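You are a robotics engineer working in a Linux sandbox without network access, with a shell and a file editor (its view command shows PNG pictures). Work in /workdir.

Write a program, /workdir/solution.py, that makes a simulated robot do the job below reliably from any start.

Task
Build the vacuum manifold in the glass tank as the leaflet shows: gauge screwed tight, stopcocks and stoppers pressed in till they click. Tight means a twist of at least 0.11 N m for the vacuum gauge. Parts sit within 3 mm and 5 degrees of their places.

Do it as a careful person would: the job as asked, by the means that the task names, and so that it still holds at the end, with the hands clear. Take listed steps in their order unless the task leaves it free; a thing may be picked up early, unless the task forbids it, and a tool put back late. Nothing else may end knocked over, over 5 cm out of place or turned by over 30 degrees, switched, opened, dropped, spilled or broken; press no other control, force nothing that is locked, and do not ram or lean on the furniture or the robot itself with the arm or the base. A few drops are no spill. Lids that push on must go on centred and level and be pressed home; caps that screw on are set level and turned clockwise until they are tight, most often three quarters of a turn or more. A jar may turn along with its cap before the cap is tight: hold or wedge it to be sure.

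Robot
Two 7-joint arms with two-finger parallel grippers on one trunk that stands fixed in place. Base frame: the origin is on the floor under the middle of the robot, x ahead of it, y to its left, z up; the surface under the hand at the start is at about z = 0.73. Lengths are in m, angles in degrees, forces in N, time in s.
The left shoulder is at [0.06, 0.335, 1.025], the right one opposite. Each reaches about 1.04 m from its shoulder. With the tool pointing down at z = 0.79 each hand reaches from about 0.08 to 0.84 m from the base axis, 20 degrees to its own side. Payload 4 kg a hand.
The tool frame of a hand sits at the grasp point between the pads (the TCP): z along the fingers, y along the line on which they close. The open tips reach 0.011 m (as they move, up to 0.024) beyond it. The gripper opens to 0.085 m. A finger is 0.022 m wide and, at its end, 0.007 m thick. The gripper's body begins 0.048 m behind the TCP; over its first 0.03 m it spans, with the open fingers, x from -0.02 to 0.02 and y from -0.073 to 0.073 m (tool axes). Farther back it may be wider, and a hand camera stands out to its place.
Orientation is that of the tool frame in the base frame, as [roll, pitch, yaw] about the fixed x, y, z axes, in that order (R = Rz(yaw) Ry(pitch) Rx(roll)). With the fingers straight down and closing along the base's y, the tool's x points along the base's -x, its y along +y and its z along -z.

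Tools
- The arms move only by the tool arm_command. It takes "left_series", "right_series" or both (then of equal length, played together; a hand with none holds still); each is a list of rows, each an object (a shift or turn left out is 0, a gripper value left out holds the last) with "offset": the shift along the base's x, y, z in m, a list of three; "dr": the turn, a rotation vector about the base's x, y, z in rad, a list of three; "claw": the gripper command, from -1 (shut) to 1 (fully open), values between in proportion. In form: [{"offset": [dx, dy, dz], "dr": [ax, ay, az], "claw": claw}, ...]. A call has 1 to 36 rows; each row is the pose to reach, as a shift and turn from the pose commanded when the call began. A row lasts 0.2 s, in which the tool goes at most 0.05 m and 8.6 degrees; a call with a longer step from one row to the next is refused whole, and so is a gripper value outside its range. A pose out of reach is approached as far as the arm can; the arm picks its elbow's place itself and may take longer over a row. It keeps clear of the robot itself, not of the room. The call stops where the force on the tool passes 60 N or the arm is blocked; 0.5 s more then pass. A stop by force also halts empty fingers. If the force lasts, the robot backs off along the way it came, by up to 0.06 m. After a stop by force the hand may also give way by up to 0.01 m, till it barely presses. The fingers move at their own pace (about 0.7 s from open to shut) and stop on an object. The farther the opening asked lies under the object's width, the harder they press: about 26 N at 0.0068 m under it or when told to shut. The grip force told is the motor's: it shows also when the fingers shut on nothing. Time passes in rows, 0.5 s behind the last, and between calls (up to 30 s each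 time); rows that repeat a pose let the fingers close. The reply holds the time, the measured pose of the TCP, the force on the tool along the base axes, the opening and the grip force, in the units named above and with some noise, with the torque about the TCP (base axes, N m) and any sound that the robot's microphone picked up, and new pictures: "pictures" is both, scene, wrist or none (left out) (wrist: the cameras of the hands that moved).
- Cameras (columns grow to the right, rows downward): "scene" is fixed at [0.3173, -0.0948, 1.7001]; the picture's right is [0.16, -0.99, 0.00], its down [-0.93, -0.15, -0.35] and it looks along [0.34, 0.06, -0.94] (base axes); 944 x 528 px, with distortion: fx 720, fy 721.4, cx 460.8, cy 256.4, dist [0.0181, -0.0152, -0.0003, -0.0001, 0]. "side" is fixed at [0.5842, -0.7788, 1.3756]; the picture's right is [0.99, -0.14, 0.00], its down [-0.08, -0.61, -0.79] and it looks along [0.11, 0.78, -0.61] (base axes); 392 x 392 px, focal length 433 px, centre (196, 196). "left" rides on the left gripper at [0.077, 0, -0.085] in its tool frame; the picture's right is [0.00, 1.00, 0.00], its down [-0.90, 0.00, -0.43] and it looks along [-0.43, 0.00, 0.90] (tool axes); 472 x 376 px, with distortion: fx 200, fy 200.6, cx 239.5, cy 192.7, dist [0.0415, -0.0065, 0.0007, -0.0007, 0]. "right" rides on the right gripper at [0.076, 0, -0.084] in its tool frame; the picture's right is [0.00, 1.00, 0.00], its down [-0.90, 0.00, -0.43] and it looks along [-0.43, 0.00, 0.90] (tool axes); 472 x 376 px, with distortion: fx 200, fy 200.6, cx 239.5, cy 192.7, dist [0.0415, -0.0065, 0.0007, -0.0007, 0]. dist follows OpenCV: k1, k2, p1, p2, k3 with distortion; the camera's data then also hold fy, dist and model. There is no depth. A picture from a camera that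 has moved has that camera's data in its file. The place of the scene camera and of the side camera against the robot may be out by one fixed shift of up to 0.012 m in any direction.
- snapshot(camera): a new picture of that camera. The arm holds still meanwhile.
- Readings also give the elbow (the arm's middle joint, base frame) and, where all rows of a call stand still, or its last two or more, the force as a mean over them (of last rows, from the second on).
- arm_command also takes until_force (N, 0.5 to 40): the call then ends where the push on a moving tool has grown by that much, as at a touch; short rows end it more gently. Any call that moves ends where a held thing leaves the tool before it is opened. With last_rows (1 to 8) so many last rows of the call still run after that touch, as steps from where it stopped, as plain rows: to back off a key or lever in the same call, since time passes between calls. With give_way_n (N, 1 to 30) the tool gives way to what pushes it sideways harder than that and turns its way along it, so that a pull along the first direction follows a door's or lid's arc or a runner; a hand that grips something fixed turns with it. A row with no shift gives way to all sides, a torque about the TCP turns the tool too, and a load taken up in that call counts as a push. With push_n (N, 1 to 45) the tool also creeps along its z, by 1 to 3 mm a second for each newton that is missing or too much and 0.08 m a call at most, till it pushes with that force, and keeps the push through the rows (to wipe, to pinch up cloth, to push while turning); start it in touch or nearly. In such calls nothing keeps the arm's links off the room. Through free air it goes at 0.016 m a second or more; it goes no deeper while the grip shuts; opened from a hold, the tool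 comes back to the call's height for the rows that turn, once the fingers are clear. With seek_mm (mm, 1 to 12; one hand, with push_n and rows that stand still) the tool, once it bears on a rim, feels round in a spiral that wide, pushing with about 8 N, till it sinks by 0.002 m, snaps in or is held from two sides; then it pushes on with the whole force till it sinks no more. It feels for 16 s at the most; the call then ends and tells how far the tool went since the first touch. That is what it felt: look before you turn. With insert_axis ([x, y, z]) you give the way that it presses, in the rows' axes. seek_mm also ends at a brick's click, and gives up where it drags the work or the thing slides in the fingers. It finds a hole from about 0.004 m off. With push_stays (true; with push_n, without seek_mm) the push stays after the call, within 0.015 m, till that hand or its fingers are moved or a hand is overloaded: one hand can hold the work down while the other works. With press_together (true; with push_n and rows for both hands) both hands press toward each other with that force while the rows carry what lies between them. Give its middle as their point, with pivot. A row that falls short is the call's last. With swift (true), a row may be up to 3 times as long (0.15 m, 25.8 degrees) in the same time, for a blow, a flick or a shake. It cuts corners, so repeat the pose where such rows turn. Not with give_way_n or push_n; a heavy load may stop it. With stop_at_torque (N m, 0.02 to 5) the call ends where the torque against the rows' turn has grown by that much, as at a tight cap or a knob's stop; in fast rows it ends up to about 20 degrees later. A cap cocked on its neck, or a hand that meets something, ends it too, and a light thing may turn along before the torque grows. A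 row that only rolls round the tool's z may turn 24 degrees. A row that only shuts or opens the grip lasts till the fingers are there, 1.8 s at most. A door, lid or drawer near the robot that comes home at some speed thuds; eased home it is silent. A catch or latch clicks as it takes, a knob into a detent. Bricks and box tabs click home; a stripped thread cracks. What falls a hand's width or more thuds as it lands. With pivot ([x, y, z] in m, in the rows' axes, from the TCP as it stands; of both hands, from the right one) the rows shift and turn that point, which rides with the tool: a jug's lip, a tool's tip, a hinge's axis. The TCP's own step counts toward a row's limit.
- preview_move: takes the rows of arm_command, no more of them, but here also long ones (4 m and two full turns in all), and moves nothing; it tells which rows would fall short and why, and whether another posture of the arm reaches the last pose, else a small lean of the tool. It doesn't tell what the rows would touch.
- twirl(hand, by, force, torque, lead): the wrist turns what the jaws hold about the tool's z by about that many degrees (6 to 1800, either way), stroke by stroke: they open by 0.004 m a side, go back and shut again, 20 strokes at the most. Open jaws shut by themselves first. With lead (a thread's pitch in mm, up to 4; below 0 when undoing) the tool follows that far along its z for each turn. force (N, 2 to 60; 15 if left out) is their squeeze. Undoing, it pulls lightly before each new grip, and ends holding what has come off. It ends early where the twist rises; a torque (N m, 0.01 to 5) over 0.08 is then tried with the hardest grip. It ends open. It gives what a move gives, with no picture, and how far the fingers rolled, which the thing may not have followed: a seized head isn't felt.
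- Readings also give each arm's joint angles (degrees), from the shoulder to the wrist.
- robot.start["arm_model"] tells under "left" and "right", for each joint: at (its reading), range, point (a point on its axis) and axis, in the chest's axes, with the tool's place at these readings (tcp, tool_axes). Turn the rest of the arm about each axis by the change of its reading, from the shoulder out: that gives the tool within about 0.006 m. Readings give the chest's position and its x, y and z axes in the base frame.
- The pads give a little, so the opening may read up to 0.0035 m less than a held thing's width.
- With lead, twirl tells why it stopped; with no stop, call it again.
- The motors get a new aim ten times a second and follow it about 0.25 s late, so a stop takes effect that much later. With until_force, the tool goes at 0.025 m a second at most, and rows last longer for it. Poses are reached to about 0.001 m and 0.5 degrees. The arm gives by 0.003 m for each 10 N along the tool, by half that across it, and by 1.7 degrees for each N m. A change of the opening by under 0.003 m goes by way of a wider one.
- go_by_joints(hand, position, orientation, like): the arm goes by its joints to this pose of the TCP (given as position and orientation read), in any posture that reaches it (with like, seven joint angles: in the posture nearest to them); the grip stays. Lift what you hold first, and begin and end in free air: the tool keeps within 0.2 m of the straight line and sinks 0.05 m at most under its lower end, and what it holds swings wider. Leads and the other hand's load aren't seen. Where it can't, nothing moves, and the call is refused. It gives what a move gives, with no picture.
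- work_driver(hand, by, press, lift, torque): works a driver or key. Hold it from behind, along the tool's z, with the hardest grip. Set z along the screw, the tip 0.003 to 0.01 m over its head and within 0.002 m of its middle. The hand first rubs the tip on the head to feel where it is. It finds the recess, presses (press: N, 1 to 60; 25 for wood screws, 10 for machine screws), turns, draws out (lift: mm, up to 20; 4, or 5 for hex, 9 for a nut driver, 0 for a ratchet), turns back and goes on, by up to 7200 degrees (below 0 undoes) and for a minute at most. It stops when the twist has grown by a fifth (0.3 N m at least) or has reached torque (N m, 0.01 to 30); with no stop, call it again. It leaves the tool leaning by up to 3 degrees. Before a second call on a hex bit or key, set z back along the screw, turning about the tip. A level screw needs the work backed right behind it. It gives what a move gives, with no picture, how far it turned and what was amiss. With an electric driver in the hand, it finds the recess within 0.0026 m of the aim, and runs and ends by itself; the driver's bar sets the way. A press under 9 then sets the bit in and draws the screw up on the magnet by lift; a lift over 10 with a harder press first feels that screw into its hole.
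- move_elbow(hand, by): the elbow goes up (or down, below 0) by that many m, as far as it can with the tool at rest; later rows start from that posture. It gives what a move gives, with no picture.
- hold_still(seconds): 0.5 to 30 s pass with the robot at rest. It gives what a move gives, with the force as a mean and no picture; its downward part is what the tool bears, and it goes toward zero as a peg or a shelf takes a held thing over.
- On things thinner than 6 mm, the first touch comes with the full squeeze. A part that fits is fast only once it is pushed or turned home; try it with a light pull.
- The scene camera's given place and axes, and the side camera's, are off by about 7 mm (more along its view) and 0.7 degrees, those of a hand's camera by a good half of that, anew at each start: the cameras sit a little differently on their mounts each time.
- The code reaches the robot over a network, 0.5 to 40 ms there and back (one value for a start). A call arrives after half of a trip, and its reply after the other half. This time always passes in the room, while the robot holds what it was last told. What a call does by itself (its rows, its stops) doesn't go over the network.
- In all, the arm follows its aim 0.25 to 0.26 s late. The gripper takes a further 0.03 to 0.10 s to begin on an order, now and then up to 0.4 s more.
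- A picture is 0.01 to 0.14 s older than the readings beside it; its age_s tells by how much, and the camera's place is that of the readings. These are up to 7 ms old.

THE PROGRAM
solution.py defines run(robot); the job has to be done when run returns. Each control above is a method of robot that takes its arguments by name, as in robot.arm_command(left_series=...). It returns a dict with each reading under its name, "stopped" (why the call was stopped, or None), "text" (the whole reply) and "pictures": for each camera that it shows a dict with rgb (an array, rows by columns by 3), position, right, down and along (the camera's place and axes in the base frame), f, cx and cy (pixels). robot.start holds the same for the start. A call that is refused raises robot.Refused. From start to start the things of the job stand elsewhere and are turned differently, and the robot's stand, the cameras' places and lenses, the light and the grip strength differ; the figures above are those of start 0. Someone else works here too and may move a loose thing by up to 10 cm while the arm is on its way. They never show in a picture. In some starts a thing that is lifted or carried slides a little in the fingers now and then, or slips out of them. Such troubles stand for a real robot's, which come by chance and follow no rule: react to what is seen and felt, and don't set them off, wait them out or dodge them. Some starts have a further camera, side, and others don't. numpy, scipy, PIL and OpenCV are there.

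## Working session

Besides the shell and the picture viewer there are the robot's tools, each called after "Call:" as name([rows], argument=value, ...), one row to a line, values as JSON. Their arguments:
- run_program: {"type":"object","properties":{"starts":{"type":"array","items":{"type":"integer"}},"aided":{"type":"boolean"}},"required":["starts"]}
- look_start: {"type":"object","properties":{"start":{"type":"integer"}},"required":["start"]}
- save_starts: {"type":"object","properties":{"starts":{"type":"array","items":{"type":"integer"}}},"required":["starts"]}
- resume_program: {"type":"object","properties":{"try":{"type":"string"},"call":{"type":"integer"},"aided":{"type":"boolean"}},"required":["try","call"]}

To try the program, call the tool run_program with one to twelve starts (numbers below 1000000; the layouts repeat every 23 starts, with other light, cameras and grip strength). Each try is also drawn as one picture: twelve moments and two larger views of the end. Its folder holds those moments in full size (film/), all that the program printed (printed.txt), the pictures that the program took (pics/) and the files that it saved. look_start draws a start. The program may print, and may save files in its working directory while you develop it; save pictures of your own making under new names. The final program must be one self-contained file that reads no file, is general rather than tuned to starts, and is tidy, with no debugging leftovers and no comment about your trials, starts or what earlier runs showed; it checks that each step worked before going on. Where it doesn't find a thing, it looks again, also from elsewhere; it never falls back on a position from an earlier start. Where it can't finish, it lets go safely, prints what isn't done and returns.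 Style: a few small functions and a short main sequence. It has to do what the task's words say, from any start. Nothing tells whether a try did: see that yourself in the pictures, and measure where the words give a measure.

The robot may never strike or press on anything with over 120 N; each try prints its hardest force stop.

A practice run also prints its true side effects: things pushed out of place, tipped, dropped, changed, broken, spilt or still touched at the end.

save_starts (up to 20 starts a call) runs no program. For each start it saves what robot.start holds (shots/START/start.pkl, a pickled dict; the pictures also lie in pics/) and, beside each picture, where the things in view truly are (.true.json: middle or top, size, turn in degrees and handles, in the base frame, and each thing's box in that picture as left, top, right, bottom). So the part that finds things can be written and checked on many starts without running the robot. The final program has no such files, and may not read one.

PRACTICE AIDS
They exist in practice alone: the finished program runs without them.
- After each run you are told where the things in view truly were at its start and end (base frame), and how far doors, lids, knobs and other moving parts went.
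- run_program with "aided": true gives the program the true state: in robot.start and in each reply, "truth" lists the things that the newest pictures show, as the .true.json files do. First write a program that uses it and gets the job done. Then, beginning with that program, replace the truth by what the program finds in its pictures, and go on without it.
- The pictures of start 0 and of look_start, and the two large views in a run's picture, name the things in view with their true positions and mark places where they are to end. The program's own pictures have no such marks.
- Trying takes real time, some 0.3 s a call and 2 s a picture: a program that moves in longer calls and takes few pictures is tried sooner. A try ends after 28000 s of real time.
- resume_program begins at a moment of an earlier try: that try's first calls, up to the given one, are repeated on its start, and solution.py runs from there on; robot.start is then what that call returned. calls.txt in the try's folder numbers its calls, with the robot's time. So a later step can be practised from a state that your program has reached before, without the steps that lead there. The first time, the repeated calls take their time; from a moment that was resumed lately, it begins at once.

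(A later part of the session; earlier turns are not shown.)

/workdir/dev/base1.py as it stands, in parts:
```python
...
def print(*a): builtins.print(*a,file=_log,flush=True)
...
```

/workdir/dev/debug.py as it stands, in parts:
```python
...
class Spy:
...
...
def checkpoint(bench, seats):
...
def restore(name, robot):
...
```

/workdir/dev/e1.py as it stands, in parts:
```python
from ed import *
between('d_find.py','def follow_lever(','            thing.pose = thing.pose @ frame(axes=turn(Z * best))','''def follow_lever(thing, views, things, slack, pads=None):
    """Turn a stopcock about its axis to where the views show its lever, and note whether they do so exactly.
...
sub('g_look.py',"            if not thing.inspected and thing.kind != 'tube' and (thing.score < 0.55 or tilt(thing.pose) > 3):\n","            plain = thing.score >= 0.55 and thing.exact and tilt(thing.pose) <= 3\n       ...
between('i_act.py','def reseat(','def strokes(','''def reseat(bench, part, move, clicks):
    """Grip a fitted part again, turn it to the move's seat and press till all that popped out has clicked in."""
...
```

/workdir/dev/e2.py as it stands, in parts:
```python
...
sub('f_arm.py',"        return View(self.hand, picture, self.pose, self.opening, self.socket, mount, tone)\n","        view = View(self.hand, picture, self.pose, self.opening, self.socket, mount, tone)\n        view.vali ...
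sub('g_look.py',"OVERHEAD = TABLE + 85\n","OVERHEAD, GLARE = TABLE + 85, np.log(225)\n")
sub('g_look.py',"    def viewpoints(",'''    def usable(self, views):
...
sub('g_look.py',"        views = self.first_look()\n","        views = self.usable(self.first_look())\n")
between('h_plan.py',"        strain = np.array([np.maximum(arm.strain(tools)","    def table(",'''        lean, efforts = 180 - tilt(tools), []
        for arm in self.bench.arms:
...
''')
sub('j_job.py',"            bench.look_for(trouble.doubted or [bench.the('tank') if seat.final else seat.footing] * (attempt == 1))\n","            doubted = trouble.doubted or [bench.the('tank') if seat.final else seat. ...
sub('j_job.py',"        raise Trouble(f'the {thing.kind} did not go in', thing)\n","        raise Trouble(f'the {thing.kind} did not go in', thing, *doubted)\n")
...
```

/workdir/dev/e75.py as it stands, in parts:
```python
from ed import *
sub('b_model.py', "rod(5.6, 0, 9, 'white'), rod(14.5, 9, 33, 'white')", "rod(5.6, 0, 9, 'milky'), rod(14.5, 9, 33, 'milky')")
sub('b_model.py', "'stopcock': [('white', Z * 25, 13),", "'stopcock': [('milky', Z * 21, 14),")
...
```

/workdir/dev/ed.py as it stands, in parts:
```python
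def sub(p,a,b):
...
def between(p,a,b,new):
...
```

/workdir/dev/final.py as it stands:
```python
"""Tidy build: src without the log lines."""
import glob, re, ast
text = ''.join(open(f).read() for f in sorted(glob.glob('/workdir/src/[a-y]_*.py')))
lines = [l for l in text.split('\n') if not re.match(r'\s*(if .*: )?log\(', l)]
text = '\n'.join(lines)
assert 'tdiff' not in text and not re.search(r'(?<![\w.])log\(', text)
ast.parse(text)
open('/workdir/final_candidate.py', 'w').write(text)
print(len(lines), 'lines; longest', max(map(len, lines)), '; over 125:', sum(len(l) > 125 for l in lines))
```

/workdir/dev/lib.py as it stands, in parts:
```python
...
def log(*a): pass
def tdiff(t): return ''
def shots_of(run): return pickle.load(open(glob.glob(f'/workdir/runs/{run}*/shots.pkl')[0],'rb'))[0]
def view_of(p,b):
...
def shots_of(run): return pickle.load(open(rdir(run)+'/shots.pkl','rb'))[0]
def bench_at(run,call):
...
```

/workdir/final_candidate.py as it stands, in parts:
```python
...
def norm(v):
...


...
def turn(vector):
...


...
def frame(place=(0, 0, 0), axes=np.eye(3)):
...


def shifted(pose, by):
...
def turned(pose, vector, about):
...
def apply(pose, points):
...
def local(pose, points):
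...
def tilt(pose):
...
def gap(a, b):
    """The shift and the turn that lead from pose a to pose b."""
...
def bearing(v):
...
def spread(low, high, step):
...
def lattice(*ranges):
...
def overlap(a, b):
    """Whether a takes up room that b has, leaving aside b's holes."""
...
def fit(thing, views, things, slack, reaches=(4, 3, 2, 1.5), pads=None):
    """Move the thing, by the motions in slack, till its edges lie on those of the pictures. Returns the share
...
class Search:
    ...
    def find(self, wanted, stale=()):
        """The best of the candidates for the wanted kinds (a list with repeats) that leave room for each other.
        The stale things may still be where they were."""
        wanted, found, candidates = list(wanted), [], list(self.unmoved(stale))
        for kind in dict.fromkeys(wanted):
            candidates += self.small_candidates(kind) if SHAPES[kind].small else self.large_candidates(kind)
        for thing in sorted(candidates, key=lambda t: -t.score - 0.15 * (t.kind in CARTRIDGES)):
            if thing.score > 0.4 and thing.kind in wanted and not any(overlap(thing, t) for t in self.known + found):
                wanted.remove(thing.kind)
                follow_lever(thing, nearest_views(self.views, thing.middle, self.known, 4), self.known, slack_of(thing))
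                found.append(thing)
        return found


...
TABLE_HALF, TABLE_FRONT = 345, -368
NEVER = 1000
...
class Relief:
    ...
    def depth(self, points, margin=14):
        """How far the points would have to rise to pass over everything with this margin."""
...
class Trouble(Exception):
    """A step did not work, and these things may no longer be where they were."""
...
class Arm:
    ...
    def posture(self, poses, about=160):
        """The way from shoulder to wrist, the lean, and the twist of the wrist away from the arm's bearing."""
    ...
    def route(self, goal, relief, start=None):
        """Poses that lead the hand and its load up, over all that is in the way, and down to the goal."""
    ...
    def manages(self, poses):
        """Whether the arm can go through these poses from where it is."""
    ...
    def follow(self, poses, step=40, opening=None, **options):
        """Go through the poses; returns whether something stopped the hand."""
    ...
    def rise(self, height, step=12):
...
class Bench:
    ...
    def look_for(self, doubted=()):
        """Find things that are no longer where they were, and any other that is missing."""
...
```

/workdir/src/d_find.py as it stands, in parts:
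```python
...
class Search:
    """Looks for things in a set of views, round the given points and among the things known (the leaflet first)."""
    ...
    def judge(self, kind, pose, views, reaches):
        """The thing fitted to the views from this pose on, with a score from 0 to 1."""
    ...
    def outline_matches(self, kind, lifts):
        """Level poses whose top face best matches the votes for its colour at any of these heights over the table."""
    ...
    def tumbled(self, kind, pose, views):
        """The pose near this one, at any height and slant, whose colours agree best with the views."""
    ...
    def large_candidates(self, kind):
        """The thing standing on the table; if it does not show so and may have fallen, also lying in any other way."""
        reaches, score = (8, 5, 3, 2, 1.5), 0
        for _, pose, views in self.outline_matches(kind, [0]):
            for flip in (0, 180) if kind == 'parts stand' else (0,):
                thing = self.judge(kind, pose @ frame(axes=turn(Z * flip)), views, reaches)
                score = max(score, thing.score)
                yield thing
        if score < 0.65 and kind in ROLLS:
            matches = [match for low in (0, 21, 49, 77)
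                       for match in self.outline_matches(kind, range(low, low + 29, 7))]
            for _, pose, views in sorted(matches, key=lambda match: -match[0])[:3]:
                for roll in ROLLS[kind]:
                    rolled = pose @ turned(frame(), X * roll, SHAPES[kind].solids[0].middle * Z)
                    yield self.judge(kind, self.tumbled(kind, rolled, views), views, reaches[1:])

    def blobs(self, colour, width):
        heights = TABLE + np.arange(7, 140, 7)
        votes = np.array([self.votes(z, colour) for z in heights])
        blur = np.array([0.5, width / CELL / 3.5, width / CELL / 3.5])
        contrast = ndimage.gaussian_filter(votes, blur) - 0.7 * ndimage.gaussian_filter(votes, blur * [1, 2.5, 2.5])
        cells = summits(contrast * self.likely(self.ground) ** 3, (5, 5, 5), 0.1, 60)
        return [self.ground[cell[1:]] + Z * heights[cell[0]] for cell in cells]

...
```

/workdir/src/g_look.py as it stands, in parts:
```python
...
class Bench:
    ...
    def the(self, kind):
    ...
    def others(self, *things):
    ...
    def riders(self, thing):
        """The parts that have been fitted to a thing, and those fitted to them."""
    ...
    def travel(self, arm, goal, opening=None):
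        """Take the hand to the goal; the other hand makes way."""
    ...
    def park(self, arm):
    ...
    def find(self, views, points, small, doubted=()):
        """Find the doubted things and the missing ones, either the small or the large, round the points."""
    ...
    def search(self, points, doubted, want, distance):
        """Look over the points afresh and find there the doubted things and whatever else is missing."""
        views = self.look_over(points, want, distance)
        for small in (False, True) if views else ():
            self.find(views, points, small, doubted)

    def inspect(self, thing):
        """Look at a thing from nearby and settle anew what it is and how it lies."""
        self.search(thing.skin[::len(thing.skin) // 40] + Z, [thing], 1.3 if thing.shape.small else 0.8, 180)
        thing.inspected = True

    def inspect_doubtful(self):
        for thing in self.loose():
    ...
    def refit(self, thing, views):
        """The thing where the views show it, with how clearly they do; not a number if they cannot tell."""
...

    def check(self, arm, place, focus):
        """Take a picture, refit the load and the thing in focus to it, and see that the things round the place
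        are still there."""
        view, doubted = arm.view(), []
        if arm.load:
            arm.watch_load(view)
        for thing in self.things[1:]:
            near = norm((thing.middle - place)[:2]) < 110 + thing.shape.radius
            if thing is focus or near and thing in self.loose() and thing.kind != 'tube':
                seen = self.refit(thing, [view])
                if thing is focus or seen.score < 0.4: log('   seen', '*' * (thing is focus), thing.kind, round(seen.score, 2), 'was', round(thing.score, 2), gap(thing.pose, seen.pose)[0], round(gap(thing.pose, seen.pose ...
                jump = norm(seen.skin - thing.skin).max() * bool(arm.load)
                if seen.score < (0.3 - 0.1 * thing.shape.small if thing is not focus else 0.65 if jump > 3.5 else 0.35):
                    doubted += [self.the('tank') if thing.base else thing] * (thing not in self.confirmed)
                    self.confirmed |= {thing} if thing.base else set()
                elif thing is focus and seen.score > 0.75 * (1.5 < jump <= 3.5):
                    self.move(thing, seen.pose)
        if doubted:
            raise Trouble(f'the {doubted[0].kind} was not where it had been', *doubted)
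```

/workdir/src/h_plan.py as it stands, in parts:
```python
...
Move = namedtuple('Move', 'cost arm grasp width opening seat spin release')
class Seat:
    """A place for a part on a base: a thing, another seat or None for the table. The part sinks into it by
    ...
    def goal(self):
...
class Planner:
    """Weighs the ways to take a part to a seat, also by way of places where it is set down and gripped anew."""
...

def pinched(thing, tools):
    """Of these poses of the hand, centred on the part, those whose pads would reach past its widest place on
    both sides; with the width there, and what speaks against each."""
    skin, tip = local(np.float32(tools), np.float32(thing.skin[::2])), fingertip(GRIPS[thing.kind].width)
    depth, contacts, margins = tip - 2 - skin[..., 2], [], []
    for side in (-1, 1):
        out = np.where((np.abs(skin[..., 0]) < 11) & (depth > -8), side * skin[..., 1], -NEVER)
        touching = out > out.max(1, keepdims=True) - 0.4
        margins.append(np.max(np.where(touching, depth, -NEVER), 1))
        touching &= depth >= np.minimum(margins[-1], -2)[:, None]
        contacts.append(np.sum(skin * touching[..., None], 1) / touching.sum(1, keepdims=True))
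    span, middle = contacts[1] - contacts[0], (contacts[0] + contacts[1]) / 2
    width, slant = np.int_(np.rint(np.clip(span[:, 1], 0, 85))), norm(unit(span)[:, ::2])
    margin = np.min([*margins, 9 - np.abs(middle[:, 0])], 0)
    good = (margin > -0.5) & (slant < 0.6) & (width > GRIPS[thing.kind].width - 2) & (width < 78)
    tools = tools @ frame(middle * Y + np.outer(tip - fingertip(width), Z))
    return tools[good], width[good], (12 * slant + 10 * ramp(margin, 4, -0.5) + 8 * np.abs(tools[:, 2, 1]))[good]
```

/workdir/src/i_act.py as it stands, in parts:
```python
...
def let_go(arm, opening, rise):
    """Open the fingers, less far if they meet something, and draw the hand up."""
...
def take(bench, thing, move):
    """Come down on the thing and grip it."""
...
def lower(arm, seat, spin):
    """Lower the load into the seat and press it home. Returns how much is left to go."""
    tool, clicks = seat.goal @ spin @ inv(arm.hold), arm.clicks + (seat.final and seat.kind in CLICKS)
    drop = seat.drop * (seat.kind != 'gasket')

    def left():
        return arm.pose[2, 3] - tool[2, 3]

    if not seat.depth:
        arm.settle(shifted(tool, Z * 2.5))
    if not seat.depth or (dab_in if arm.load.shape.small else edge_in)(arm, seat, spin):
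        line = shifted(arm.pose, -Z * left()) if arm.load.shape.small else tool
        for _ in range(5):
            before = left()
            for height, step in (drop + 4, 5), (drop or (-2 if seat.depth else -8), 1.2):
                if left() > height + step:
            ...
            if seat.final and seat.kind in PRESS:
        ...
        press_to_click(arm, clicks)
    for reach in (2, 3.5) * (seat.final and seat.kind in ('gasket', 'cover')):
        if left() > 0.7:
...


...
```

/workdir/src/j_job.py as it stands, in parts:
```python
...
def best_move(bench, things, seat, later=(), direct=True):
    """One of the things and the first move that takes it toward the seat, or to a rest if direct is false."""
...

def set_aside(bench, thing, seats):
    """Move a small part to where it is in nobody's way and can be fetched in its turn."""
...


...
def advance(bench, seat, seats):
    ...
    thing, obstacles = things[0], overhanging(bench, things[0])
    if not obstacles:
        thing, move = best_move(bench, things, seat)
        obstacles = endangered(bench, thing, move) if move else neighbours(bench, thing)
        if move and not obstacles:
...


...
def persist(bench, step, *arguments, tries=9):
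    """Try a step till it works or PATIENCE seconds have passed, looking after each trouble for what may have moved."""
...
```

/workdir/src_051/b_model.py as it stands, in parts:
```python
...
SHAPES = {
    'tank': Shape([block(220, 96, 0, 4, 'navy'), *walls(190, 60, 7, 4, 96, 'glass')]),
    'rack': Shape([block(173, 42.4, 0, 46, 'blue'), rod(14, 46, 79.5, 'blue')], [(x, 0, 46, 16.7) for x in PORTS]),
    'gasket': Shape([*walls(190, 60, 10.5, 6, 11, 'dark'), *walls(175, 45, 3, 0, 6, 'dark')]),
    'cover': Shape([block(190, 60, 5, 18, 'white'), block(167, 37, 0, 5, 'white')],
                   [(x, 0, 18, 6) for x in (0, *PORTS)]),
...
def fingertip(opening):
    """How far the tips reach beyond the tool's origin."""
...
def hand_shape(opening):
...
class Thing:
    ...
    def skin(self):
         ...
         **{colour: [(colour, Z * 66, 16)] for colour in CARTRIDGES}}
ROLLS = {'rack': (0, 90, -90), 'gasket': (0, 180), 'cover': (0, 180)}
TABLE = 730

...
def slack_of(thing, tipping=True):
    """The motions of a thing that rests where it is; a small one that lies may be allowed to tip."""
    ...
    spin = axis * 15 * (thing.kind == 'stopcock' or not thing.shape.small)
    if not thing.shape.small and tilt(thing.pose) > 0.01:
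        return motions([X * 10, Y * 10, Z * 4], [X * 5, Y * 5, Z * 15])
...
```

```bash
cd /workdir; sed -n '/^def surroundings/,$p' src/e_room.py; grep -n "TABLE_HALF\|TABLE_FRONT" src/e_room.py | head -5; sed -n '/^def /,$p' src/a_head.py; cat dev/ed.py
```

```text
def surroundings(leaflet):
    """Heights for a Relief: the wall behind the table, and that with room for other people's things beside it."""
    cells = lattice(*map(np.arange, Relief.SIZE), [0]) * Relief.STEP + [*Relief.CORNER, 0]
    across, back, _ = local(leaflet.table, cells).T
    out, wall = np.abs(across) - TABLE_HALF, TABLE + 2000 * (back > 205)
    beside = wall + 160 * ramp(out, 20, 60) + 180 * ramp(out, 110, 200) * (cells[:, 0] > 530)
    return wall.reshape(Relief.SIZE), beside.reshape(Relief.SIZE)


class Relief:
    """The height of what stands in each cell of the floor plan, grown sideways by each of MARGINS."""
    MARGINS, CROWDING = (0, 2, 4, 8, 14), np.array([NEVER, 6, 2.5, 1, 0.3, 0])
    STEP, CORNER, SIZE = 2, np.array([0, -800]), (620, 800)

    def __init__(self, things, floor=TABLE):
        heights, points = np.full(self.SIZE, floor, np.float32), np.concatenate([thing.skin for thing in things])
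        np.maximum.at(heights.reshape(-1), self.cells(points), np.float32(points[:, 2]))
        heights = cv2.morphologyEx(heights, cv2.MORPH_CLOSE, np.ones((3, 3)))
        discs = [np.uint8(norm(lattice(*[spread(-m, m, self.STEP)] * 2)) < m + 1).reshape(m + 1, -1)
                 for m in self.MARGINS]
        self.layers = np.array([cv2.dilate(heights, disc).reshape(-1) for disc in discs])

    def cells(self, points):
        row, column = (np.clip(np.int32((points[..., i] - self.CORNER[i]) / self.STEP + 0.5), 0, self.SIZE[i] - 1)
                       for i in (0, 1))
        return row * self.SIZE[1] + column

    def depth(self, points, margin=14):
        """How far the points would have to rise to pass over everything with this margin."""
        return np.max(self.layers[self.MARGINS.index(margin)][self.cells(points)] - points[..., 2], -1)

    def crowding(self, points):
        """What speaks against lowering the points to where they are: the more, the closer they pass to things."""
        cells, heights = self.cells(points), np.float32(points[..., 2])
        return self.CROWDING[sum(np.max(layer[cells] - heights, -1) < -1.5 for layer in self.layers)]
5:TABLE_HALF, TABLE_FRONT = 345, -368
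44:        half, front = TABLE_HALF - inset, TABLE_FRONT + inset
54:    half = TABLE_HALF + 50
64:    out, wall = np.abs(across) - TABLE_HALF, TABLE + 2000 * (back > 205)
def norm(v):
    return np.linalg.norm(v, axis=-1)


def unit(v):
    return np.asarray(v, float) / np.maximum(norm(v), 1e-9)[..., None]


def turn(vector):
    return Rotation.from_rotvec(vector, degrees=True).as_matrix()


def turn_of(matrix):
    return Rotation.from_matrix(matrix).as_rotvec(degrees=True)


def frame(place=(0, 0, 0), axes=np.eye(3)):
    pose = np.zeros((*np.broadcast_shapes(np.shape(place)[:-1], np.shape(axes)[:-2]), 4, 4))
    pose[..., :3, :3], pose[..., :3, 3], pose[..., 3, 3] = axes, place, 1
    return pose


def shifted(pose, by):
    return frame(by) @ pose


def turned(pose, vector, about):
    return frame(about, turn(vector)) @ shifted(pose, -np.asarray(about))


def apply(pose, points):
    place = pose[..., None, :3, 3] if np.ndim(points) > 1 else pose[..., :3, 3]
    return points @ np.swapaxes(pose[..., :3, :3], -1, -2) + place


def local(pose, points):
    return apply(inv(pose), points)


def tilt(pose):
    return np.degrees(np.arccos(np.clip(pose[..., 2, 2], -1, 1)))


def gap(a, b):
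    """The shift and the turn that lead from pose a to pose b."""
    return b[..., :3, 3] - a[..., :3, 3], turn_of(b[..., :3, :3] @ np.swapaxes(a[..., :3, :3], -1, -2))


def ramp(value, low, high):
    return np.clip((value - low) / (high - low), 0, 1)


def bearing(v):
    return np.degrees(np.arctan2(v[..., 1], v[..., 0]))


def heading(degrees):
    a = np.radians(degrees)
    return np.stack([np.cos(a), np.sin(a), 0 * a], -1)


def spread(low, high, step):
    return np.linspace(low, high, int(np.ceil(abs(high - low) / step)) + 1)


def batches(items, size=100):
    return np.array_split(items, len(items) // size + 1)


def lattice(*ranges):
    return np.stack(np.meshgrid(*ranges, indexing='ij'), -1).reshape(-1, len(ranges))

def sub(p,a,b):
    p='/workdir/src/'+p; s=open(p).read(); assert s.count(a)==1,(p,s.count(a),a); open(p,'w').write(s.replace(a,b))
def between(p,a,b,new):
    p='/workdir/src/'+p; s=open(p).read(); assert s.count(a)==1,(p,s.count(a),a); i=s.index(a); j=s.index(b,i) if b else len(s); open(p,'w').write(s[:i]+new+s[j:])
```

```bash
cd /workdir && cp -r src src_054 && cat > dev/e3.py <<'E'
from ed import *
# a jump of the base must be clearly better than staying
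sub('g_look.py',"""                jump = norm(seen.skin - thing.skin).max() * bool(arm.load)
""","""                jump = norm(seen.skin - thing.skin).max() * bool(arm.load)
                if jump > 2.5 and self.riders(thing) and self.still_fits(thing, view) > max(seen.score - 0.1, 0.5):
                    continue
""")
sub('g_look.py',"    def check(self, arm, place, focus):",'''    def still_fits(self, thing, view):
        """How clearly the view shows the thing right where it is thought to be."""
        return fit(Thing(thing.kind, thing.pose), [view], self.others(thing), slack_of(thing) / 10, (1.5,))

    def check(self, arm, place, focus):''')
sub('g_look.py',"""            self.find(views, points, small, doubted)

""","""            self.find(views, points, small, doubted)
        for cover in [rider for thing in doubted for rider in self.riders(thing) if rider.kind == 'cover']:
            seen = self.refit(cover, views)
            log('   cover', round(seen.score, 2), *gap(cover.pose, seen.pose), tdiff(seen))
            if seen.score > 0.5:
                self.move(cover, seen.pose)

""")
# flat parts upside down
sub('b_model.py',"tilt(thing.pose) > 0.01:","0.01 < tilt(thing.pose) < 179.99:")
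between('d_find.py',"        reaches, score = (8, 5, 3, 2, 1.5), 0\n","    def blobs(",'''        reaches, score, shape = (8, 5, 3, 2, 1.5), 0, SHAPES[kind]
        level = list(self.outline_matches(kind, [0]))
        for _, pose, views in level:
            for flip in (0, 180) if kind == 'parts stand' else (0,):
                thing = self.judge(kind, pose @ frame(axes=turn(Z * flip)), views, reaches)
                score = max(score, thing.score)
                yield thing
        for _, pose, views in level if score < 0.65 and kind in FLAT else ():
            thing = self.judge(kind, pose @ turned(frame(), X * 180, shape.middle), views, reaches)
            score = max(score, thing.score + 0.1)
            yield thing
        if score < 0.65 and kind in ROLLS:
            matches = [match for low in (0, 21, 49, 77)
                       for match in self.outline_matches(kind, range(low, low + 29, 7))]
            for _, pose, views in sorted(matches, key=lambda match: -match[0])[:3]:
                for roll in ROLLS[kind]:
                    rolled = pose @ turned(frame(), X * roll, shape.solids[0].middle * Z)
                    thing = self.judge(kind, self.tumbled(kind, rolled, views), views, reaches[1:])
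                    if thing.skin[:, 2].min() > TABLE - 4:
                        yield thing

''')
sub('b_model.py',"ROLLS = {'rack': (0, 90, -90), 'gasket': (0, 180), 'cover': (0, 180)}\n","FLAT = ('gasket', 'cover')\nROLLS = {'rack': (0, 90, -90), **dict.fromkeys(FLAT, (0, 180))}\n")
sub('i_act.py',"(seat.final and seat.kind in ('gasket', 'cover'))","(seat.final and seat.kind in FLAT)")
sub('h_plan.py',"\n\ndef pinched(",'''
    def free_strips(self):
        """Poses in which a long part would lie clear of everything on the table, near the robot."""
        table, rim = self.others[0].table, self.thing.shape.skin[::12] * [1.1, 1, 0] + Z
        spots = apply(table, lattice(spread(-280, 280, 15), spread(-320, -80, 15), [0])) * [1, 1, 0] + Z * TABLE
        poses = frame(spots[:, None], turn(np.outer(range(0, 360, 15), Z))).reshape(-1, 4, 4)
        across, back, _ = np.moveaxis(local(table, apply(poses, rim)), -1, 0)
        poses = poses[(np.abs(across).max(1) < TABLE_HALF - 15) & (back.min(1) > TABLE_FRONT + 15)]
        return poses[self.now.depth(apply(poses, rim), 8) < 0]

    def overturnings(self):
        """For a flat part that lies upside down: moves that grip it near one end, each with the way of the hand
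        that then stands it on its other end and lays it down right side up; the best first."""
        options, rests, hand = [], self.free_strips(), hand_shape(self.width + 10).skin[::3]
        for lean, roll, end in lattice((16, 25, 35), (0, 180), (0, 180)) if len(rests) else ():
            grasp, way = overturning(self.thing.shape, self.width, lean, roll)
            grasp, ways = frame(axes=turn(Z * end)) @ grasp, rests[:, None] @ way[::3]
            tool = shifted(self.thing.pose @ grasp, Z * 2)
            crowding, opening = self.crowding(tool[None], self.now, self.width), self.opening(tool, self.now, self.width)
            for arm, effort in zip(self.bench.arms, self.effort(tool) + crowding.min() - lean / 12):
                strain = np.maximum(arm.strain(ways).max(1), arm.strain(shifted(ways[:, 0], Z * 100)))
                for i in np.argsort(strain + norm(rests[:, :3, 3] - tool[:3, 3]) / 2000)[:40]:
                    cost = effort + 3 * strain[i] + self.now.crowding(apply(ways[i], hand)).max()
                    if strain[i] < 1 and cost < NEVER / 2:
                        rest = Seat(self.kind, None, rests[i], final=False)
                        options.append((Move(cost, arm, grasp, self.width, opening, rest, frame(), 80), rests[i] @ way))
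        return sorted(options, key=lambda option: option[0].cost)


def overturning(shape, width, lean, roll):
    """A grasp from below near one end of a flat part, and the poses of the hand that lay it down, swinging in the
    fingers, from nearly upright on its other end."""
    pivot = np.array([75, 0, shape.height - 2.5])
    axes = turn(-Y * lean) @ turn(Z * roll)
    grasp = frame(pivot, axes) @ frame(-np.array([8 * np.sign(axes[2, 0]), 0, fingertip(width) - 1]))
    grasp = shifted(grasp, Z * (shape.height - 0.3 - apply(grasp, hand_shape(width).skin)[:, 2].max()))
    way = []
    for slope in spread(75, 3, 6):
        part = turned(frame(-X * slope / 5), -Y * slope, -X * (95 + slope / 5))
        part = shifted(part, -Z * apply(part, shape.skin)[:, 2].min())
        way.append(turned(part @ grasp, -Y * (177 - lean) * (75 - slope) / 72, apply(part, pivot)))
    return grasp, np.array(way)


def pinched(''')
sub('j_job.py',"def set_aside(",'''def turn_over(bench, thing):
    """Lay a flat part that has fallen upside down right side up again."""
    for move, way in Planner(bench, thing).overturnings()[:200:10]:
        arm, start, above = move.arm, thing.pose @ move.grasp, shifted(way[0], Z * 25)
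        bench.park(*[other for other in bench.arms if other is not arm])
        relief = bench.relief(arm)
        if arm.manages(np.r_[arm.route(start, relief), arm.route(shifted(above, Z * 75), relief, start), way]):
            log('MOVE overturn', thing.kind, arm.hand, round(move.cost, 1), 'lean', round(tilt(move.grasp)), move.seat.goal[:3, 3], bearing(move.seat.goal[:3, 0]))
            take(bench, thing, move)
            arm.rise(25)
            bench.travel(arm, above)
            arm.follow([shifted(way[0], -Z * 3)], 3, until_force=2)
            arm.load, thing.pose = None, move.seat.goal
            arm.follow(way[1:], 8, until_force=20)
            let_go(arm, move.release, 45)
            return bench.inspect(thing)
    raise Trouble(f'there is no way to turn the {thing.kind} over', thing)


def set_aside(''')
sub('j_job.py',"""    if not obstacles:
        thing, move = best_move(bench, things, seat)
""","""    if not obstacles and thing.kind in FLAT and tilt(thing.pose) > 120:
        return turn_over(bench, thing)
    if not obstacles:
        thing, move = best_move(bench, things, seat)
""")
E
cd dev && python3 e3.py && cat > t3.py <<'E'
from lib import *
for lean,roll in ((25,0),(25,180)):
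    g,way=overturning(SHAPES['gasket'],60,lean,roll)
    print(g, apply(g,hand_shape(60).skin)[:,2].max())
    for p in way[::3]: print(p[:3,3],p[:3,2],apply(p,hand_shape(60).skin)[:,2].min())
S=shots_of('054_start174'); b,seats=bench_at('054_start174',218)
g=b.the('gasket')
for idx in (range(45,51),):
    V=[view_of(S[i],b) for i in idx]
    around=g.middle*[1,1,0]+lattice(spread(-110,110,20),spread(-110,110,20),[TABLE+20])
    s=Search(V,around,b.others(g)); t0=time.time()
    for c in s.large_candidates('gasket'): print(c.middle,tilt(c.pose),c.score)
    b.find(V,around,False,[g]); print(g.middle,tilt(g.pose),time.time()-t0)
t0=time.time(); P=Planner(b,g); print(len(P.free_strips()),time.time()-t0); O=P.overturnings(); print(len(O),time.time()-t0)
for m,way in O[:200:10]: print(m.arm.hand,round(m.cost,2),round(tilt(m.grasp)),m.opening,m.seat.goal[:3,3],round(bearing(m.seat.goal[:3,0])),m.arm.posture(g.pose@m.grasp)[2].round(),m.arm.posture(way[0])[2].round(),m.arm.strain(way).max().round(2))
E
timeout 300 python3 t3.py
```

```text
[[  0.91   0.    -0.42  75.4 ]
 [  0.     1.     0.     0.  ]
 [  0.42   0.     0.91 -11.26]
 [  0.     0.     0.     1.  ]] 10.7
[-55.02   0.   160.13] [-0.98  0.   -0.17] 115.74553205396882
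[ -1.29   0.   146.06] [-0.87  0.   -0.5 ] 126.9843134531942
[ 41.7    0.   117.64] [-0.64  0.   -0.77] 95.94236474933034
[70.15  0.   80.43] [-0.34  0.   -0.94] 58.717751459445424
[81.71  0.   35.07] [ 0.  0. -1.] 15.971840981101526
[[ -0.91  -0.    -0.42  75.4 ]
 [  0.    -1.     0.     0.  ]
 [ -0.42  -0.     0.91 -11.26]
 [  0.     0.     0.     1.  ]] 10.7
[-55.02   0.   160.13] [-0.98  0.   -0.17] 74.557254605123
[ -1.29   0.   146.06] [-0.87  0.   -0.5 ] 98.5920271125947
[ 41.7    0.   117.64] [-0.64  0.   -0.77] 95.94236474933035
[70.15  0.   80.43] [-0.34  0.   -0.94] 58.717751459445424
[81.71  0.   35.07] [ 0.  0. -1.] 15.971840981101526
[519.69  40.86 735.5 ] 8.537736462515939e-07 0.4668736538880406
[565.78  53.3  735.5 ] 1.7075472925031877e-06 0.13802601827253114
[519.81  40.7  735.5 ] 179.99999914622634 0.620683577953428
[567.12  55.57 735.5 ] 179.99999852122068 0.19108845039496775
[519.81  40.7  735.5 ] 179.99999914622634 1.6288082599639893
178 0.38708043098449707
32 0.6559114456176758
left 0.88 16 82 [497.54  84.81 730.  ] 90 307.0 90.0 0.0
left 1.36 16 82 [527.4  246.94 730.  ] 105 127.0 264.0 0.05
left 2.19 16 82 [527.42 217.46 730.  ] 105 127.0 267.0 0.2
right 6.28 16 82 [512.41 232.19 730.  ] -60 124.0 91.0 0.94
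```

```bash
cd /workdir/dev && cat > e4.py <<'E'
from ed import *
between('h_plan.py',"                for i in np.argsort(strain + norm(rests","        return sorted(options, key=lambda option: option[0].cost)",'''                near = np.argsort(strain + norm(rests[:, :3, 3] - tool[:3, 3]) / 2000)[:60]
                costs = effort + 3 * strain[near] + self.now.crowding(apply(ways[near], hand)).max(1)
                for cost, i in sorted(zip(costs + NEVER * (strain[near] >= 1), near))[:2]:
                    move = Move(cost, arm, grasp, self.width, opening, Seat(self.kind, None, rests[i]), frame(), 80)
                    options += [(move, rests[i] @ way)] * bool(cost < NEVER / 2)
''')
sub('j_job.py',".overturnings()[:200:10]:",".overturnings()[:16]:")
E
python3 e4.py && sed -i 's/O\[:200:10\]/O/' t3.py && timeout 300 python3 t3.py | tail -12
cat > m3.py <<'E'
class Done(BaseException): pass
_fill = fill
def fill(bench, seat, seats):
    if seat.kind == STOP: raise Done
    if not seat.thing: checkpoint(bench, seats)
    _fill(bench, seat, seats)
def run(robot):
    global STOP
    spy = Spy(robot); first = robot.start['time_s'] < 600
    STOP = 'cover' if first else 'green'
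    try:
        b, seats = restore('/workdir/runs/054_start174/ck_218.gz' if first else '/workdir/runs/054_start168/ck_560.gz', spy)
        if first: b.look_for([b.the('gasket')])
        persist(b, assemble, seats, tries=2)
    except Done: pass
    except Exception: log(traceback.format_exc()); print('EXC', traceback.format_exc()[-200:])
    log('END'); print('real', round(time.time() - _t0)); save()
E
cd .. && bash dev/build.sh m3
```

```text
[567.12  55.57 735.5 ] 179.99999852122068 0.19108845039496775
[519.81  40.7  735.5 ] 179.99999914622634 1.5788249969482422
178 0.36249637603759766
8 0.6262719631195068
left 0.88 16 82 [527.41 232.2  730.  ] 105 307.0 86.0 0.0
left 0.88 16 82 [497.54  84.81 730.  ] 90 307.0 90.0 0.0
left 0.97 16 82 [527.41 232.2  730.  ] 105 127.0 266.0 0.12
left 0.98 16 82 [512.41 232.19 730.  ] 105 127.0 265.0 0.13
right 1.97 16 82 [497.57  40.6  730.  ] -75 124.0 90.0 0.0
right 1.97 16 82 [497.59  25.86 730.  ] -75 124.0 88.0 0.0
right 2.16 16 82 [497.59  25.86 730.  ] -75 304.0 268.0 0.06
right 2.32 16 82 [497.57  40.6  730.  ] -75 304.0 270.0 0.12
2358 solution.py
```

Call:
resume_program(try="054_start174", call=218, aided=true)

```text
start 174: the program ran to its end; ended at 466 s after 68 calls; force stops 0; side effects: none; picture: runs/055_start174/film.png
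truly, at the start (base frame, m): manifold tank middle [0.63, 0.008, 0.778], turned -94.0 degrees; collecting rack middle [0.511, 0.249, 0.77], turned -90.0 degrees; tank gasket middle [0.51, 0.043, 0.735], turned -91.0 degrees; manifold cover middle [0.52, -0.195, 0.739], turned -90.0 degrees; collecting tube middle [0.662, 0.323, 0.771], turned -88.0 degrees; orange cartridge middle [0.76, 0.161, 0.765], turned -25.0 degrees; collecting tube middle [0.663, 0.287, 0.771], turned -88.0 degrees; green cartridge middle [0.58, 0.278, 0.765], turned -155.0 degrees; collecting tube middle [0.665, 0.251, 0.771], turned -88.0 degrees; purple cartridge middle [0.459, 0.211, 0.765], turned 115.0 degrees; collecting tube middle [0.666, 0.216, 0.771], turned -88.0 degrees; yellow cartridge middle [0.619, 0.16, 0.765], turned 26.0 degrees; vacuum gauge middle [0.749, 0.032, 0.75], turned -24.0 degrees; stopcock middle [0.826, -0.272, 0.746], turned 20.0 degrees; cartridge stopper middle [0.437, 0.057, 0.739], turned 68.0 degrees; stopcock middle [0.728, -0.031, 0.746], turned -155.0 degrees
truly, at the end (base frame, m): manifold tank middle [0.63, 0.008, 0.778], turned -94.0 degrees; collecting rack middle [0.63, 0.008, 0.782], turned 86.0 degrees; tank gasket middle [0.631, 0.008, 0.825], turned 86.0 degrees; manifold cover middle [0.52, -0.195, 0.739], turned -90.0 degrees; collecting tube middle [0.633, 0.048, 0.783], turned -5.0 degrees; orange cartridge middle [0.76, 0.161, 0.765], turned -25.0 degrees; collecting tube middle [0.624, -0.066, 0.783], turned 86.0 degrees; green cartridge middle [0.58, 0.278, 0.765], turned -155.0 degrees; collecting tube middle [0.626, -0.032, 0.783], turned 153.0 degrees; purple cartridge middle [0.459, 0.211, 0.765], turned 115.0 degrees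; collecting tube middle [0.635, 0.08, 0.783], turned -94.0 degrees; yellow cartridge middle [0.619, 0.16, 0.765], turned 26.0 degrees; vacuum gauge middle [0.749, 0.032, 0.75], turned -24.0 degrees; stopcock middle [0.826, -0.272, 0.746], turned 20.0 degrees; cartridge stopper middle [0.437, 0.057, 0.739], turned 68.0 degrees; stopcock middle [0.728, -0.031, 0.746], turned -155.0 degrees
real 258
```

```bash
cd /workdir; grep -v "snap " runs/055_start174/log.txt | cut -c1-230
```

```text
[220 346]    l arm 5 p [465.4  26.  873.8] w 0.0 F [-0.4, -1.0, -0.1] Mz 0.02
[223 348]    l arm 7 p [484.8 102.4 868.1] w 0.0 F [0.1, -0.2, -0.5] Mz 0.02
[226 352]    l arm 18 p [545.4 133.4 858.8] w 0.0 F [0.6, 0.7, -1.1] Mz -0.01 q [-14  50 -21  88 -34  57 -81] el 1.3
[229 354]    l arm 6 p [520.9  71.9 882.4] w 0.0 F [0.7, -1.2, -1.2] Mz 0.0
[230 354]    found gasket [519.9  40.9 735.5] 180 0.64 [ 0.1  0.1 18.4] T[ 0.1  0.1 -0.5] tilt 180 dyaw 0.4
[230 354]    found stopper [437.4  56.7 739.3] 0 0.8 [ 0.1 -0.1  0. ] T[-0.4  0.3 -0.3] tilt 0
[232 358]    l arm 9 p [488.1  42.3 856.6] w 0.0 F [0.0, 0.4, 0.3] Mz -0.01 q [  3  41 -28  93  -4  44 -49] el 1.34
[235 362]    l arm 15 p [472.1  39.9 855.6] w 0.0 F [0.0, 0.6, -0.4] Mz 0.03 q [ 56  45  -5  95  54  64 -44] el 1.32
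[236 362]    found gasket [520.1  40.8 735.5] 180 0.61 [ 0.2 -0.1  0. ] T[-0.1  0.2 -0.5] tilt 180 dyaw 0.3
[236 362] CHECKPOINT 236
[237 362] MOVE overturn gasket left 0.9 lean 16 [527.4 232.2 730. ] 105.00000000000001
[238 378]    l arm 23 p [498.4 110.  864.9] w 82.1 F [0.0, -0.6, -0.6] Mz 0.0 q [  13   31   -6  104  -16   35 -114] el 1.39
[239 378]    seen * gasket 0.57 was 0.61 [0.1 0.1 0. ] 0.0 T[-0.1  0.1 -0.5] tilt 180 dyaw 0.3
[240 382]    l arm 6 until_force=7 p [497.6 109.6 769.8] w 82.1 F [0.3, 0.7, 0.8] Mz -0.02
[241 382]    seen * gasket 0.74 was 0.61 [-0.4 -0.4  0. ] -0.0 T[ 0.2  0.5 -0.5] tilt 180 dyaw 0.3
[242 383]    l arm 2 p [497.9 109.2 759.5] w 82.1 F [0.2, 0.9, -0.3] Mz -0.01
[243 385]    l arm 3 until_force=4 p [497.7 110.2 751.7] w 82.1 F [0.2, 0.0, -0.4] Mz 0.01
[244 386]    l arm 2 p [497.8 109.  751.8] w 82.1 F [0.1, -0.5, 0.4] Mz 0.0
[245 387]    l arm 1 p [498.  109.1 752. ] w 60.0 F [0.1, -0.5, 0.8] Mz -0.01
[246 388]    l arm 4 p [498.3 109.4 776.6] w 60.0 F [0.4, -1.3, 0.1] Mz -0.02
[247 395]    l arm 30 p [542.8 177.8 911.5] w 60.0 F [-0.7, 0.4, -1.2] Mz 0.03 q [-62 115 -95 106  42  36  67] el 0.85
[248 398]    l arm 11 until_force=2 p [541.4 177.8 886.1] w 60.0 F [0.2, 0.7, 0.7] Mz -0.01 q [-63 116 -90 104  35  35  77] el 0.85 stopped in row 11 (left hand): the force on the tool changed
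[249 407]    l arm 27 until_force=20 p [506.6 310.4 765.2] w 59.7 F [0.3, -0.3, 1.0] Mz 0.01 q [-28  53 -49 104  54  49  25] el 1.28
[250 408]    l arm 1 p [506.8 310.3 764.3] w 80.4 F [0.1, 0.3, -0.6] Mz 0.0
[251 409]    l arm 5 p [505.9 310.3 809.8] w 80.4 F [0.3, -1.0, 0.2] Mz -0.01
[253 410]    l arm 4 p [513.9 269.8 842.3] w 80.4 F [-0.1, -0.1, 0.6] Mz 0.01
[256 414]    l arm 13 p [541.5 191.9 857.1] w 80.4 F [0.0, 0.0, -0.1] Mz -0.04 q [ 16  53 -41  96  74  85  46] el 1.28
[259 420]    l arm 27 p [532.6 249.1 858. ] w 80.4 F [0.3, 0.1, 0.0] Mz 0.03 q [-33  43 -46 100  12  41 -64] el 1.33
[260 420]    found gasket [530.5 220.  735.5] 0 0.84 [  3.1 -12.2   0. ] T[-0.5 -0.  -0.5] tilt 0 dyaw -0.5
[261 420] MOVE gasket [530.5 220.  735.5] 0 left 3.9 lean 0 open 82 82 to seat
[262 425]    l arm 18 p [537.2 195.9 850.1] w 80.4 F [0.5, 0.5, 0.5] Mz 0.01 q [-17  53 -62  91  50  66  18] el 1.28
[263 425]    seen * gasket 0.71 was 0.84 [0.2 0.  0. ] -0.1 T[-0.7 -0.  -0.5] tilt 0 dyaw -0.5
[264 429]    l arm 6 until_force=7 p [536.9 196.1 767.9] w 80.4 F [0.0, -0.4, 0.3] Mz -0.05
[265 429]    seen * gasket 0.83 was 0.84 [-0.1 -0.1  0. ] -0.0 T[-0.5  0.  -0.5] tilt 0 dyaw -0.5
[266 430]    l arm 3 p [537.2 196.3 756.8] w 80.4 F [0.6, 0.2, -0.3] Mz 0.0
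[267 431]    l arm 3 until_force=4 p [538.1 195.3 751.1] w 80.4 F [-0.3, 0.2, -0.2] Mz 0.0
[268 432]    l arm 2 p [537.5 196.3 751.3] w 80.4 F [0.3, -0.6, -0.4] Mz 0.04
[269 434]    l arm 1 p [537.3 195.8 751.6] w 60.1 F [0.2, -0.4, -0.4] Mz 0.01
[270 435]    l arm 3 p [536.9 196.1 771.2] w 60.1 F [-0.4, 0.3, -0.6] Mz 0.02
[271 440]    l arm 24 p [601.5  84.3 877.9] w 60.1 F [-1.2, 0.2, -0.8] Mz 0.01 q [  13   49  -23   66   18   68 -122] el 1.3
[272 440]    hold gasket 0.71 change [ 0.2 -0.1 -0.1] [-0.  -0.4 -0.1] was T[0.3 0.6 0.4] tilt 0 dyaw 0.3 is T[0.4 0.3 0.2] tilt 0 dyaw 0.2
[272 440]    seen * tank 0.7 was 0.82 [0.5 2.9 0. ] -0.1 T[-0.7 -2.7  0. ] tilt 0 dyaw 0.4
[273 444]    l arm 7 until_force=7 p [632.1  32.5 853. ] w 60.1 F [0.6, 0.5, 0.3] Mz 0.0
[274 446]    l arm 3 until_force=7 p [628.   32.8 854. ] w 60.1 F [-0.7, 0.5, -1.3] Mz -0.02
[275 448]    l arm 14 until_force=2.5 p [627.1  32.6 847.6] w 60.1 F [-0.2, -0.4, 0.5] Mz 0.02 q [  19   56  -20   54   17   70 -134] el 1.26 stopped in row 9 (left hand): the force on the tool changed 
[276 449]    l arm 1 p [627.1  32.5 847.6] w 70.7 F [0.1, 0.0, 0.3] Mz -0.01
[277 450]    l arm 3 p [627.2  32.7 851.3] w 70.7 F [-0.2, 0.3, 0.0] Mz 0.0
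[278 452]    l arm 1 p [627.2  32.9 851.3] w 59.8 F [-0.6, -0.4, 0.9] Mz 0.01
[279 453]    l arm 2 p [626.8  33.  856.2] w 59.8 F [-1.0, 0.9, -0.7] Mz 0.01
[279 453]    aim gasket [630.2   7.9 820. ] 0
[280 454]    l arm 3 until_force=7 p [633.6  33.  861.9] w 59.8 F [-0.4, -0.8, -0.1] Mz 0.03
[281 459]    l arm 26 until_force=15 p [632.7  32.3 847.1] w 59.8 F [-0.6, 0.4, -0.1] Mz -0.01 q [  19   57  -21   52   18   72 -122] el 1.25
[281 459]    edge [ 0.4  0.5 -4.2] [ 0.   0.1 -0. ]
[282 461]    l arm 5 until_force=4 p [633.   32.7 845.5] w 59.8 F [-1.0, 0.9, 0.9] Mz -0.02 stopped in row 5 (left hand): the force on the tool changed 
[283 463]    l arm 6 push_n=5 give_way_n=1 p [633.   32.7 845.4] w 59.8 F [0.3, -0.5, 3.0] Mz 0.0
[283 463]    left 0.1 off [ 0.8 -0.1] 0
[284 464]    l arm 1 p [632.9  32.7 845.3] w 82.0 F [0.7, 0.4, -0.2] Mz 0.02
[285 466]    l arm 6 p [632.3  33.  893. ] w 82.0 F [-0.6, 0.4, 0.2] Mz 0.0
[286 466]    placed gasket 0.7 True [0.6 0.1 0. ] [ 0.   0.  -0.1] T[ 0.2  0.1 -0.5] tilt 0 dyaw 0.3
[286 466] END
[286 466] peak MB ['448', '179']
```

View /workdir/runs/055_start174/film.png

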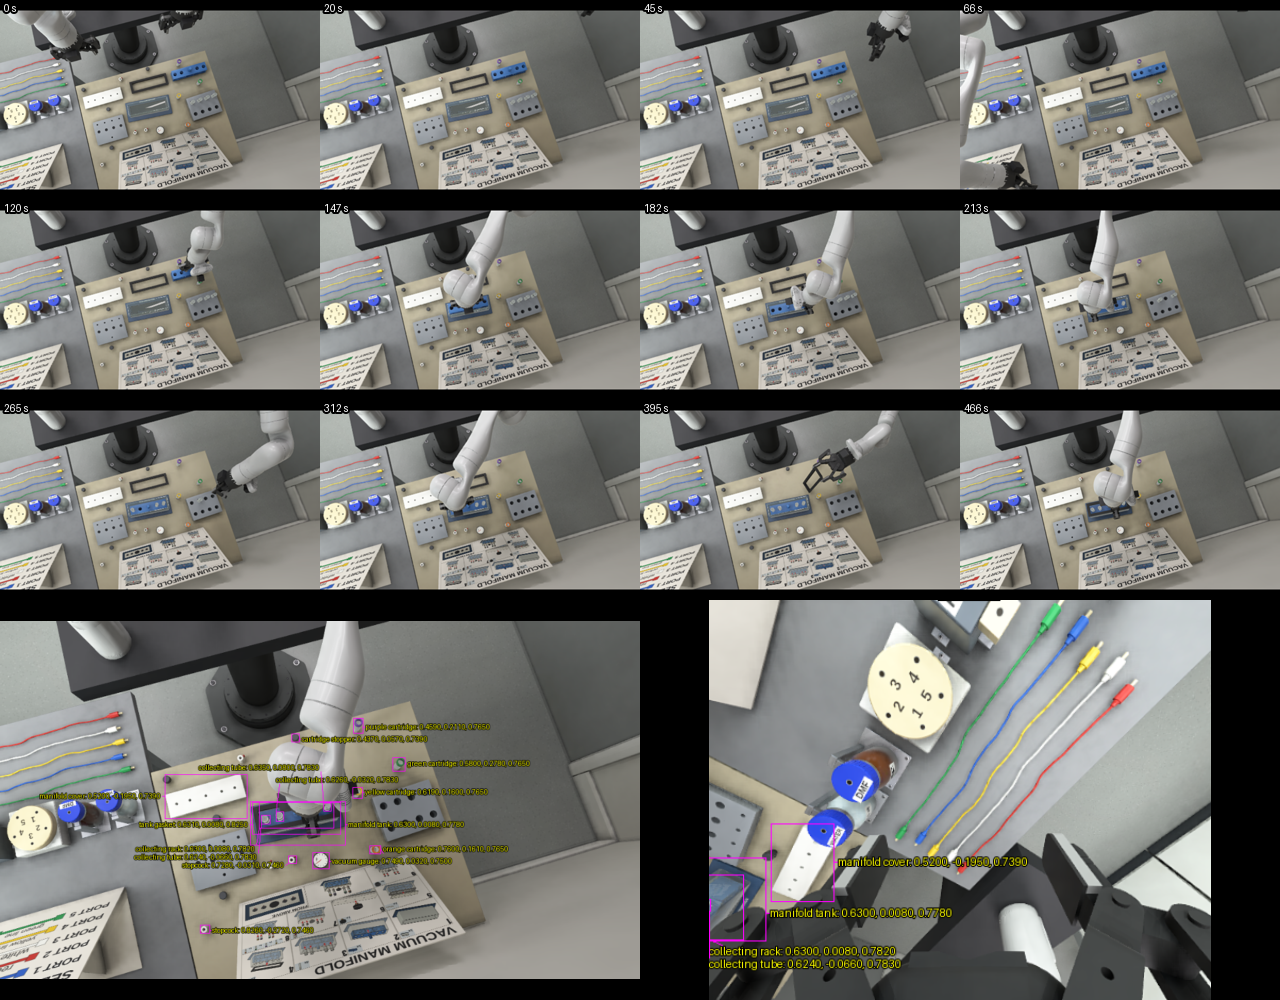

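```bash
cd /workdir/dev && cat > t4.py <<'E'
from lib import *
S=shots_of('054_start168'); b,seats=bench_at('054_start168',560)
cov=b.the('cover'); true=cov.pose.copy()
v=view_of(S[113],b); print(b.still_fits(cov,v), b.refit(cov,[v]).score)
b.move(cov,turned(shifted(true,X*4.8),Z*1.1,cov.middle))
print('old pose fits',b.still_fits(cov,view_of(S[114],b)), b.refit(cov,[view_of(S[114],b)]).score)
V=[view_of(S[i],b) for i in range(115,122)]
seen=b.refit(cov,V); print(seen.score,gap(true,seen.pose))
tank=b.the('tank'); around=tank.middle*[1,1,0]+lattice(spread(-110,110,20),spread(-110,110,20),[TABLE+20])
s=Search(V,around,b.others(tank,*b.riders(tank)))
for c in s.large_candidates('tank'): print(c.middle,c.score)
s=Search(V,around,b.others(tank,*b.riders(tank)))
for m,pose,views in s.outline_matches('cover',[96]):
    t=s.judge('cover',pose,views,(8,5,3,2,1.5)); print('cover',m,t.middle,t.score,gap(true,t.pose))
E
timeout 300 python3 t4.py; cd .. && python3 dev/final.py
```

```text
0.6978545860475288 0.7216912996526
old pose fits 0.7424656111782134 0.7409400932341474
0.7108098049026165 (array([-0.1 , -0.33,  0.  ]), array([0.  , 0.  , 0.06]))
[695.9   36.11 778.  ] 0.34364250319467643
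2261 lines; longest 121 ; over 125: 0
```

```bash
cd /workdir/dev && cat > e5.py <<'E'
from ed import *
sub('d_find.py',"""            if thing.score > 0.4 and thing.kind in wanted and not any(overlap(thing, t) for t in self.known + found):
""","""            clear = thing.score > (0.28 if thing.kind == 'tank' else 0.4)
            if clear and thing.kind in wanted and not any(overlap(thing, t) for t in self.known + found):
""")
sub('h_plan.py',"""            crowding, opening = self.crowding(tool[None], self.now, self.width), self.opening(tool, self.now, self.width)
            for arm, effort in zip(self.bench.arms, self.effort(tool) + crowding.min() - lean / 12):
""","""            efforts = self.effort(tool) + self.crowding(tool[None], self.now, self.width).min() - lean / 12
            opening = self.opening(tool, self.now, self.width)
            for arm, effort in zip(self.bench.arms, efforts):
""")
E
python3 e5.py && timeout 300 python3 t3.py | tail -3; cd .. && python3 dev/final.py && cp final_candidate.py solution.py && cp solution.py dev/tidy_056.py && python3 -m py_compile solution.py && grep -n "log(\|tdiff" solution.py | grep -v np.log
```

```text
right 1.97 16 82 [497.59  25.86 730.  ] -75 124.0 88.0 0.0
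right 2.16 16 82 [497.59  25.86 730.  ] -75 304.0 268.0 0.06
right 2.32 16 82 [497.57  40.6  730.  ] -75 304.0 270.0 0.12
2263 lines; longest 120 ; over 125: 0
```

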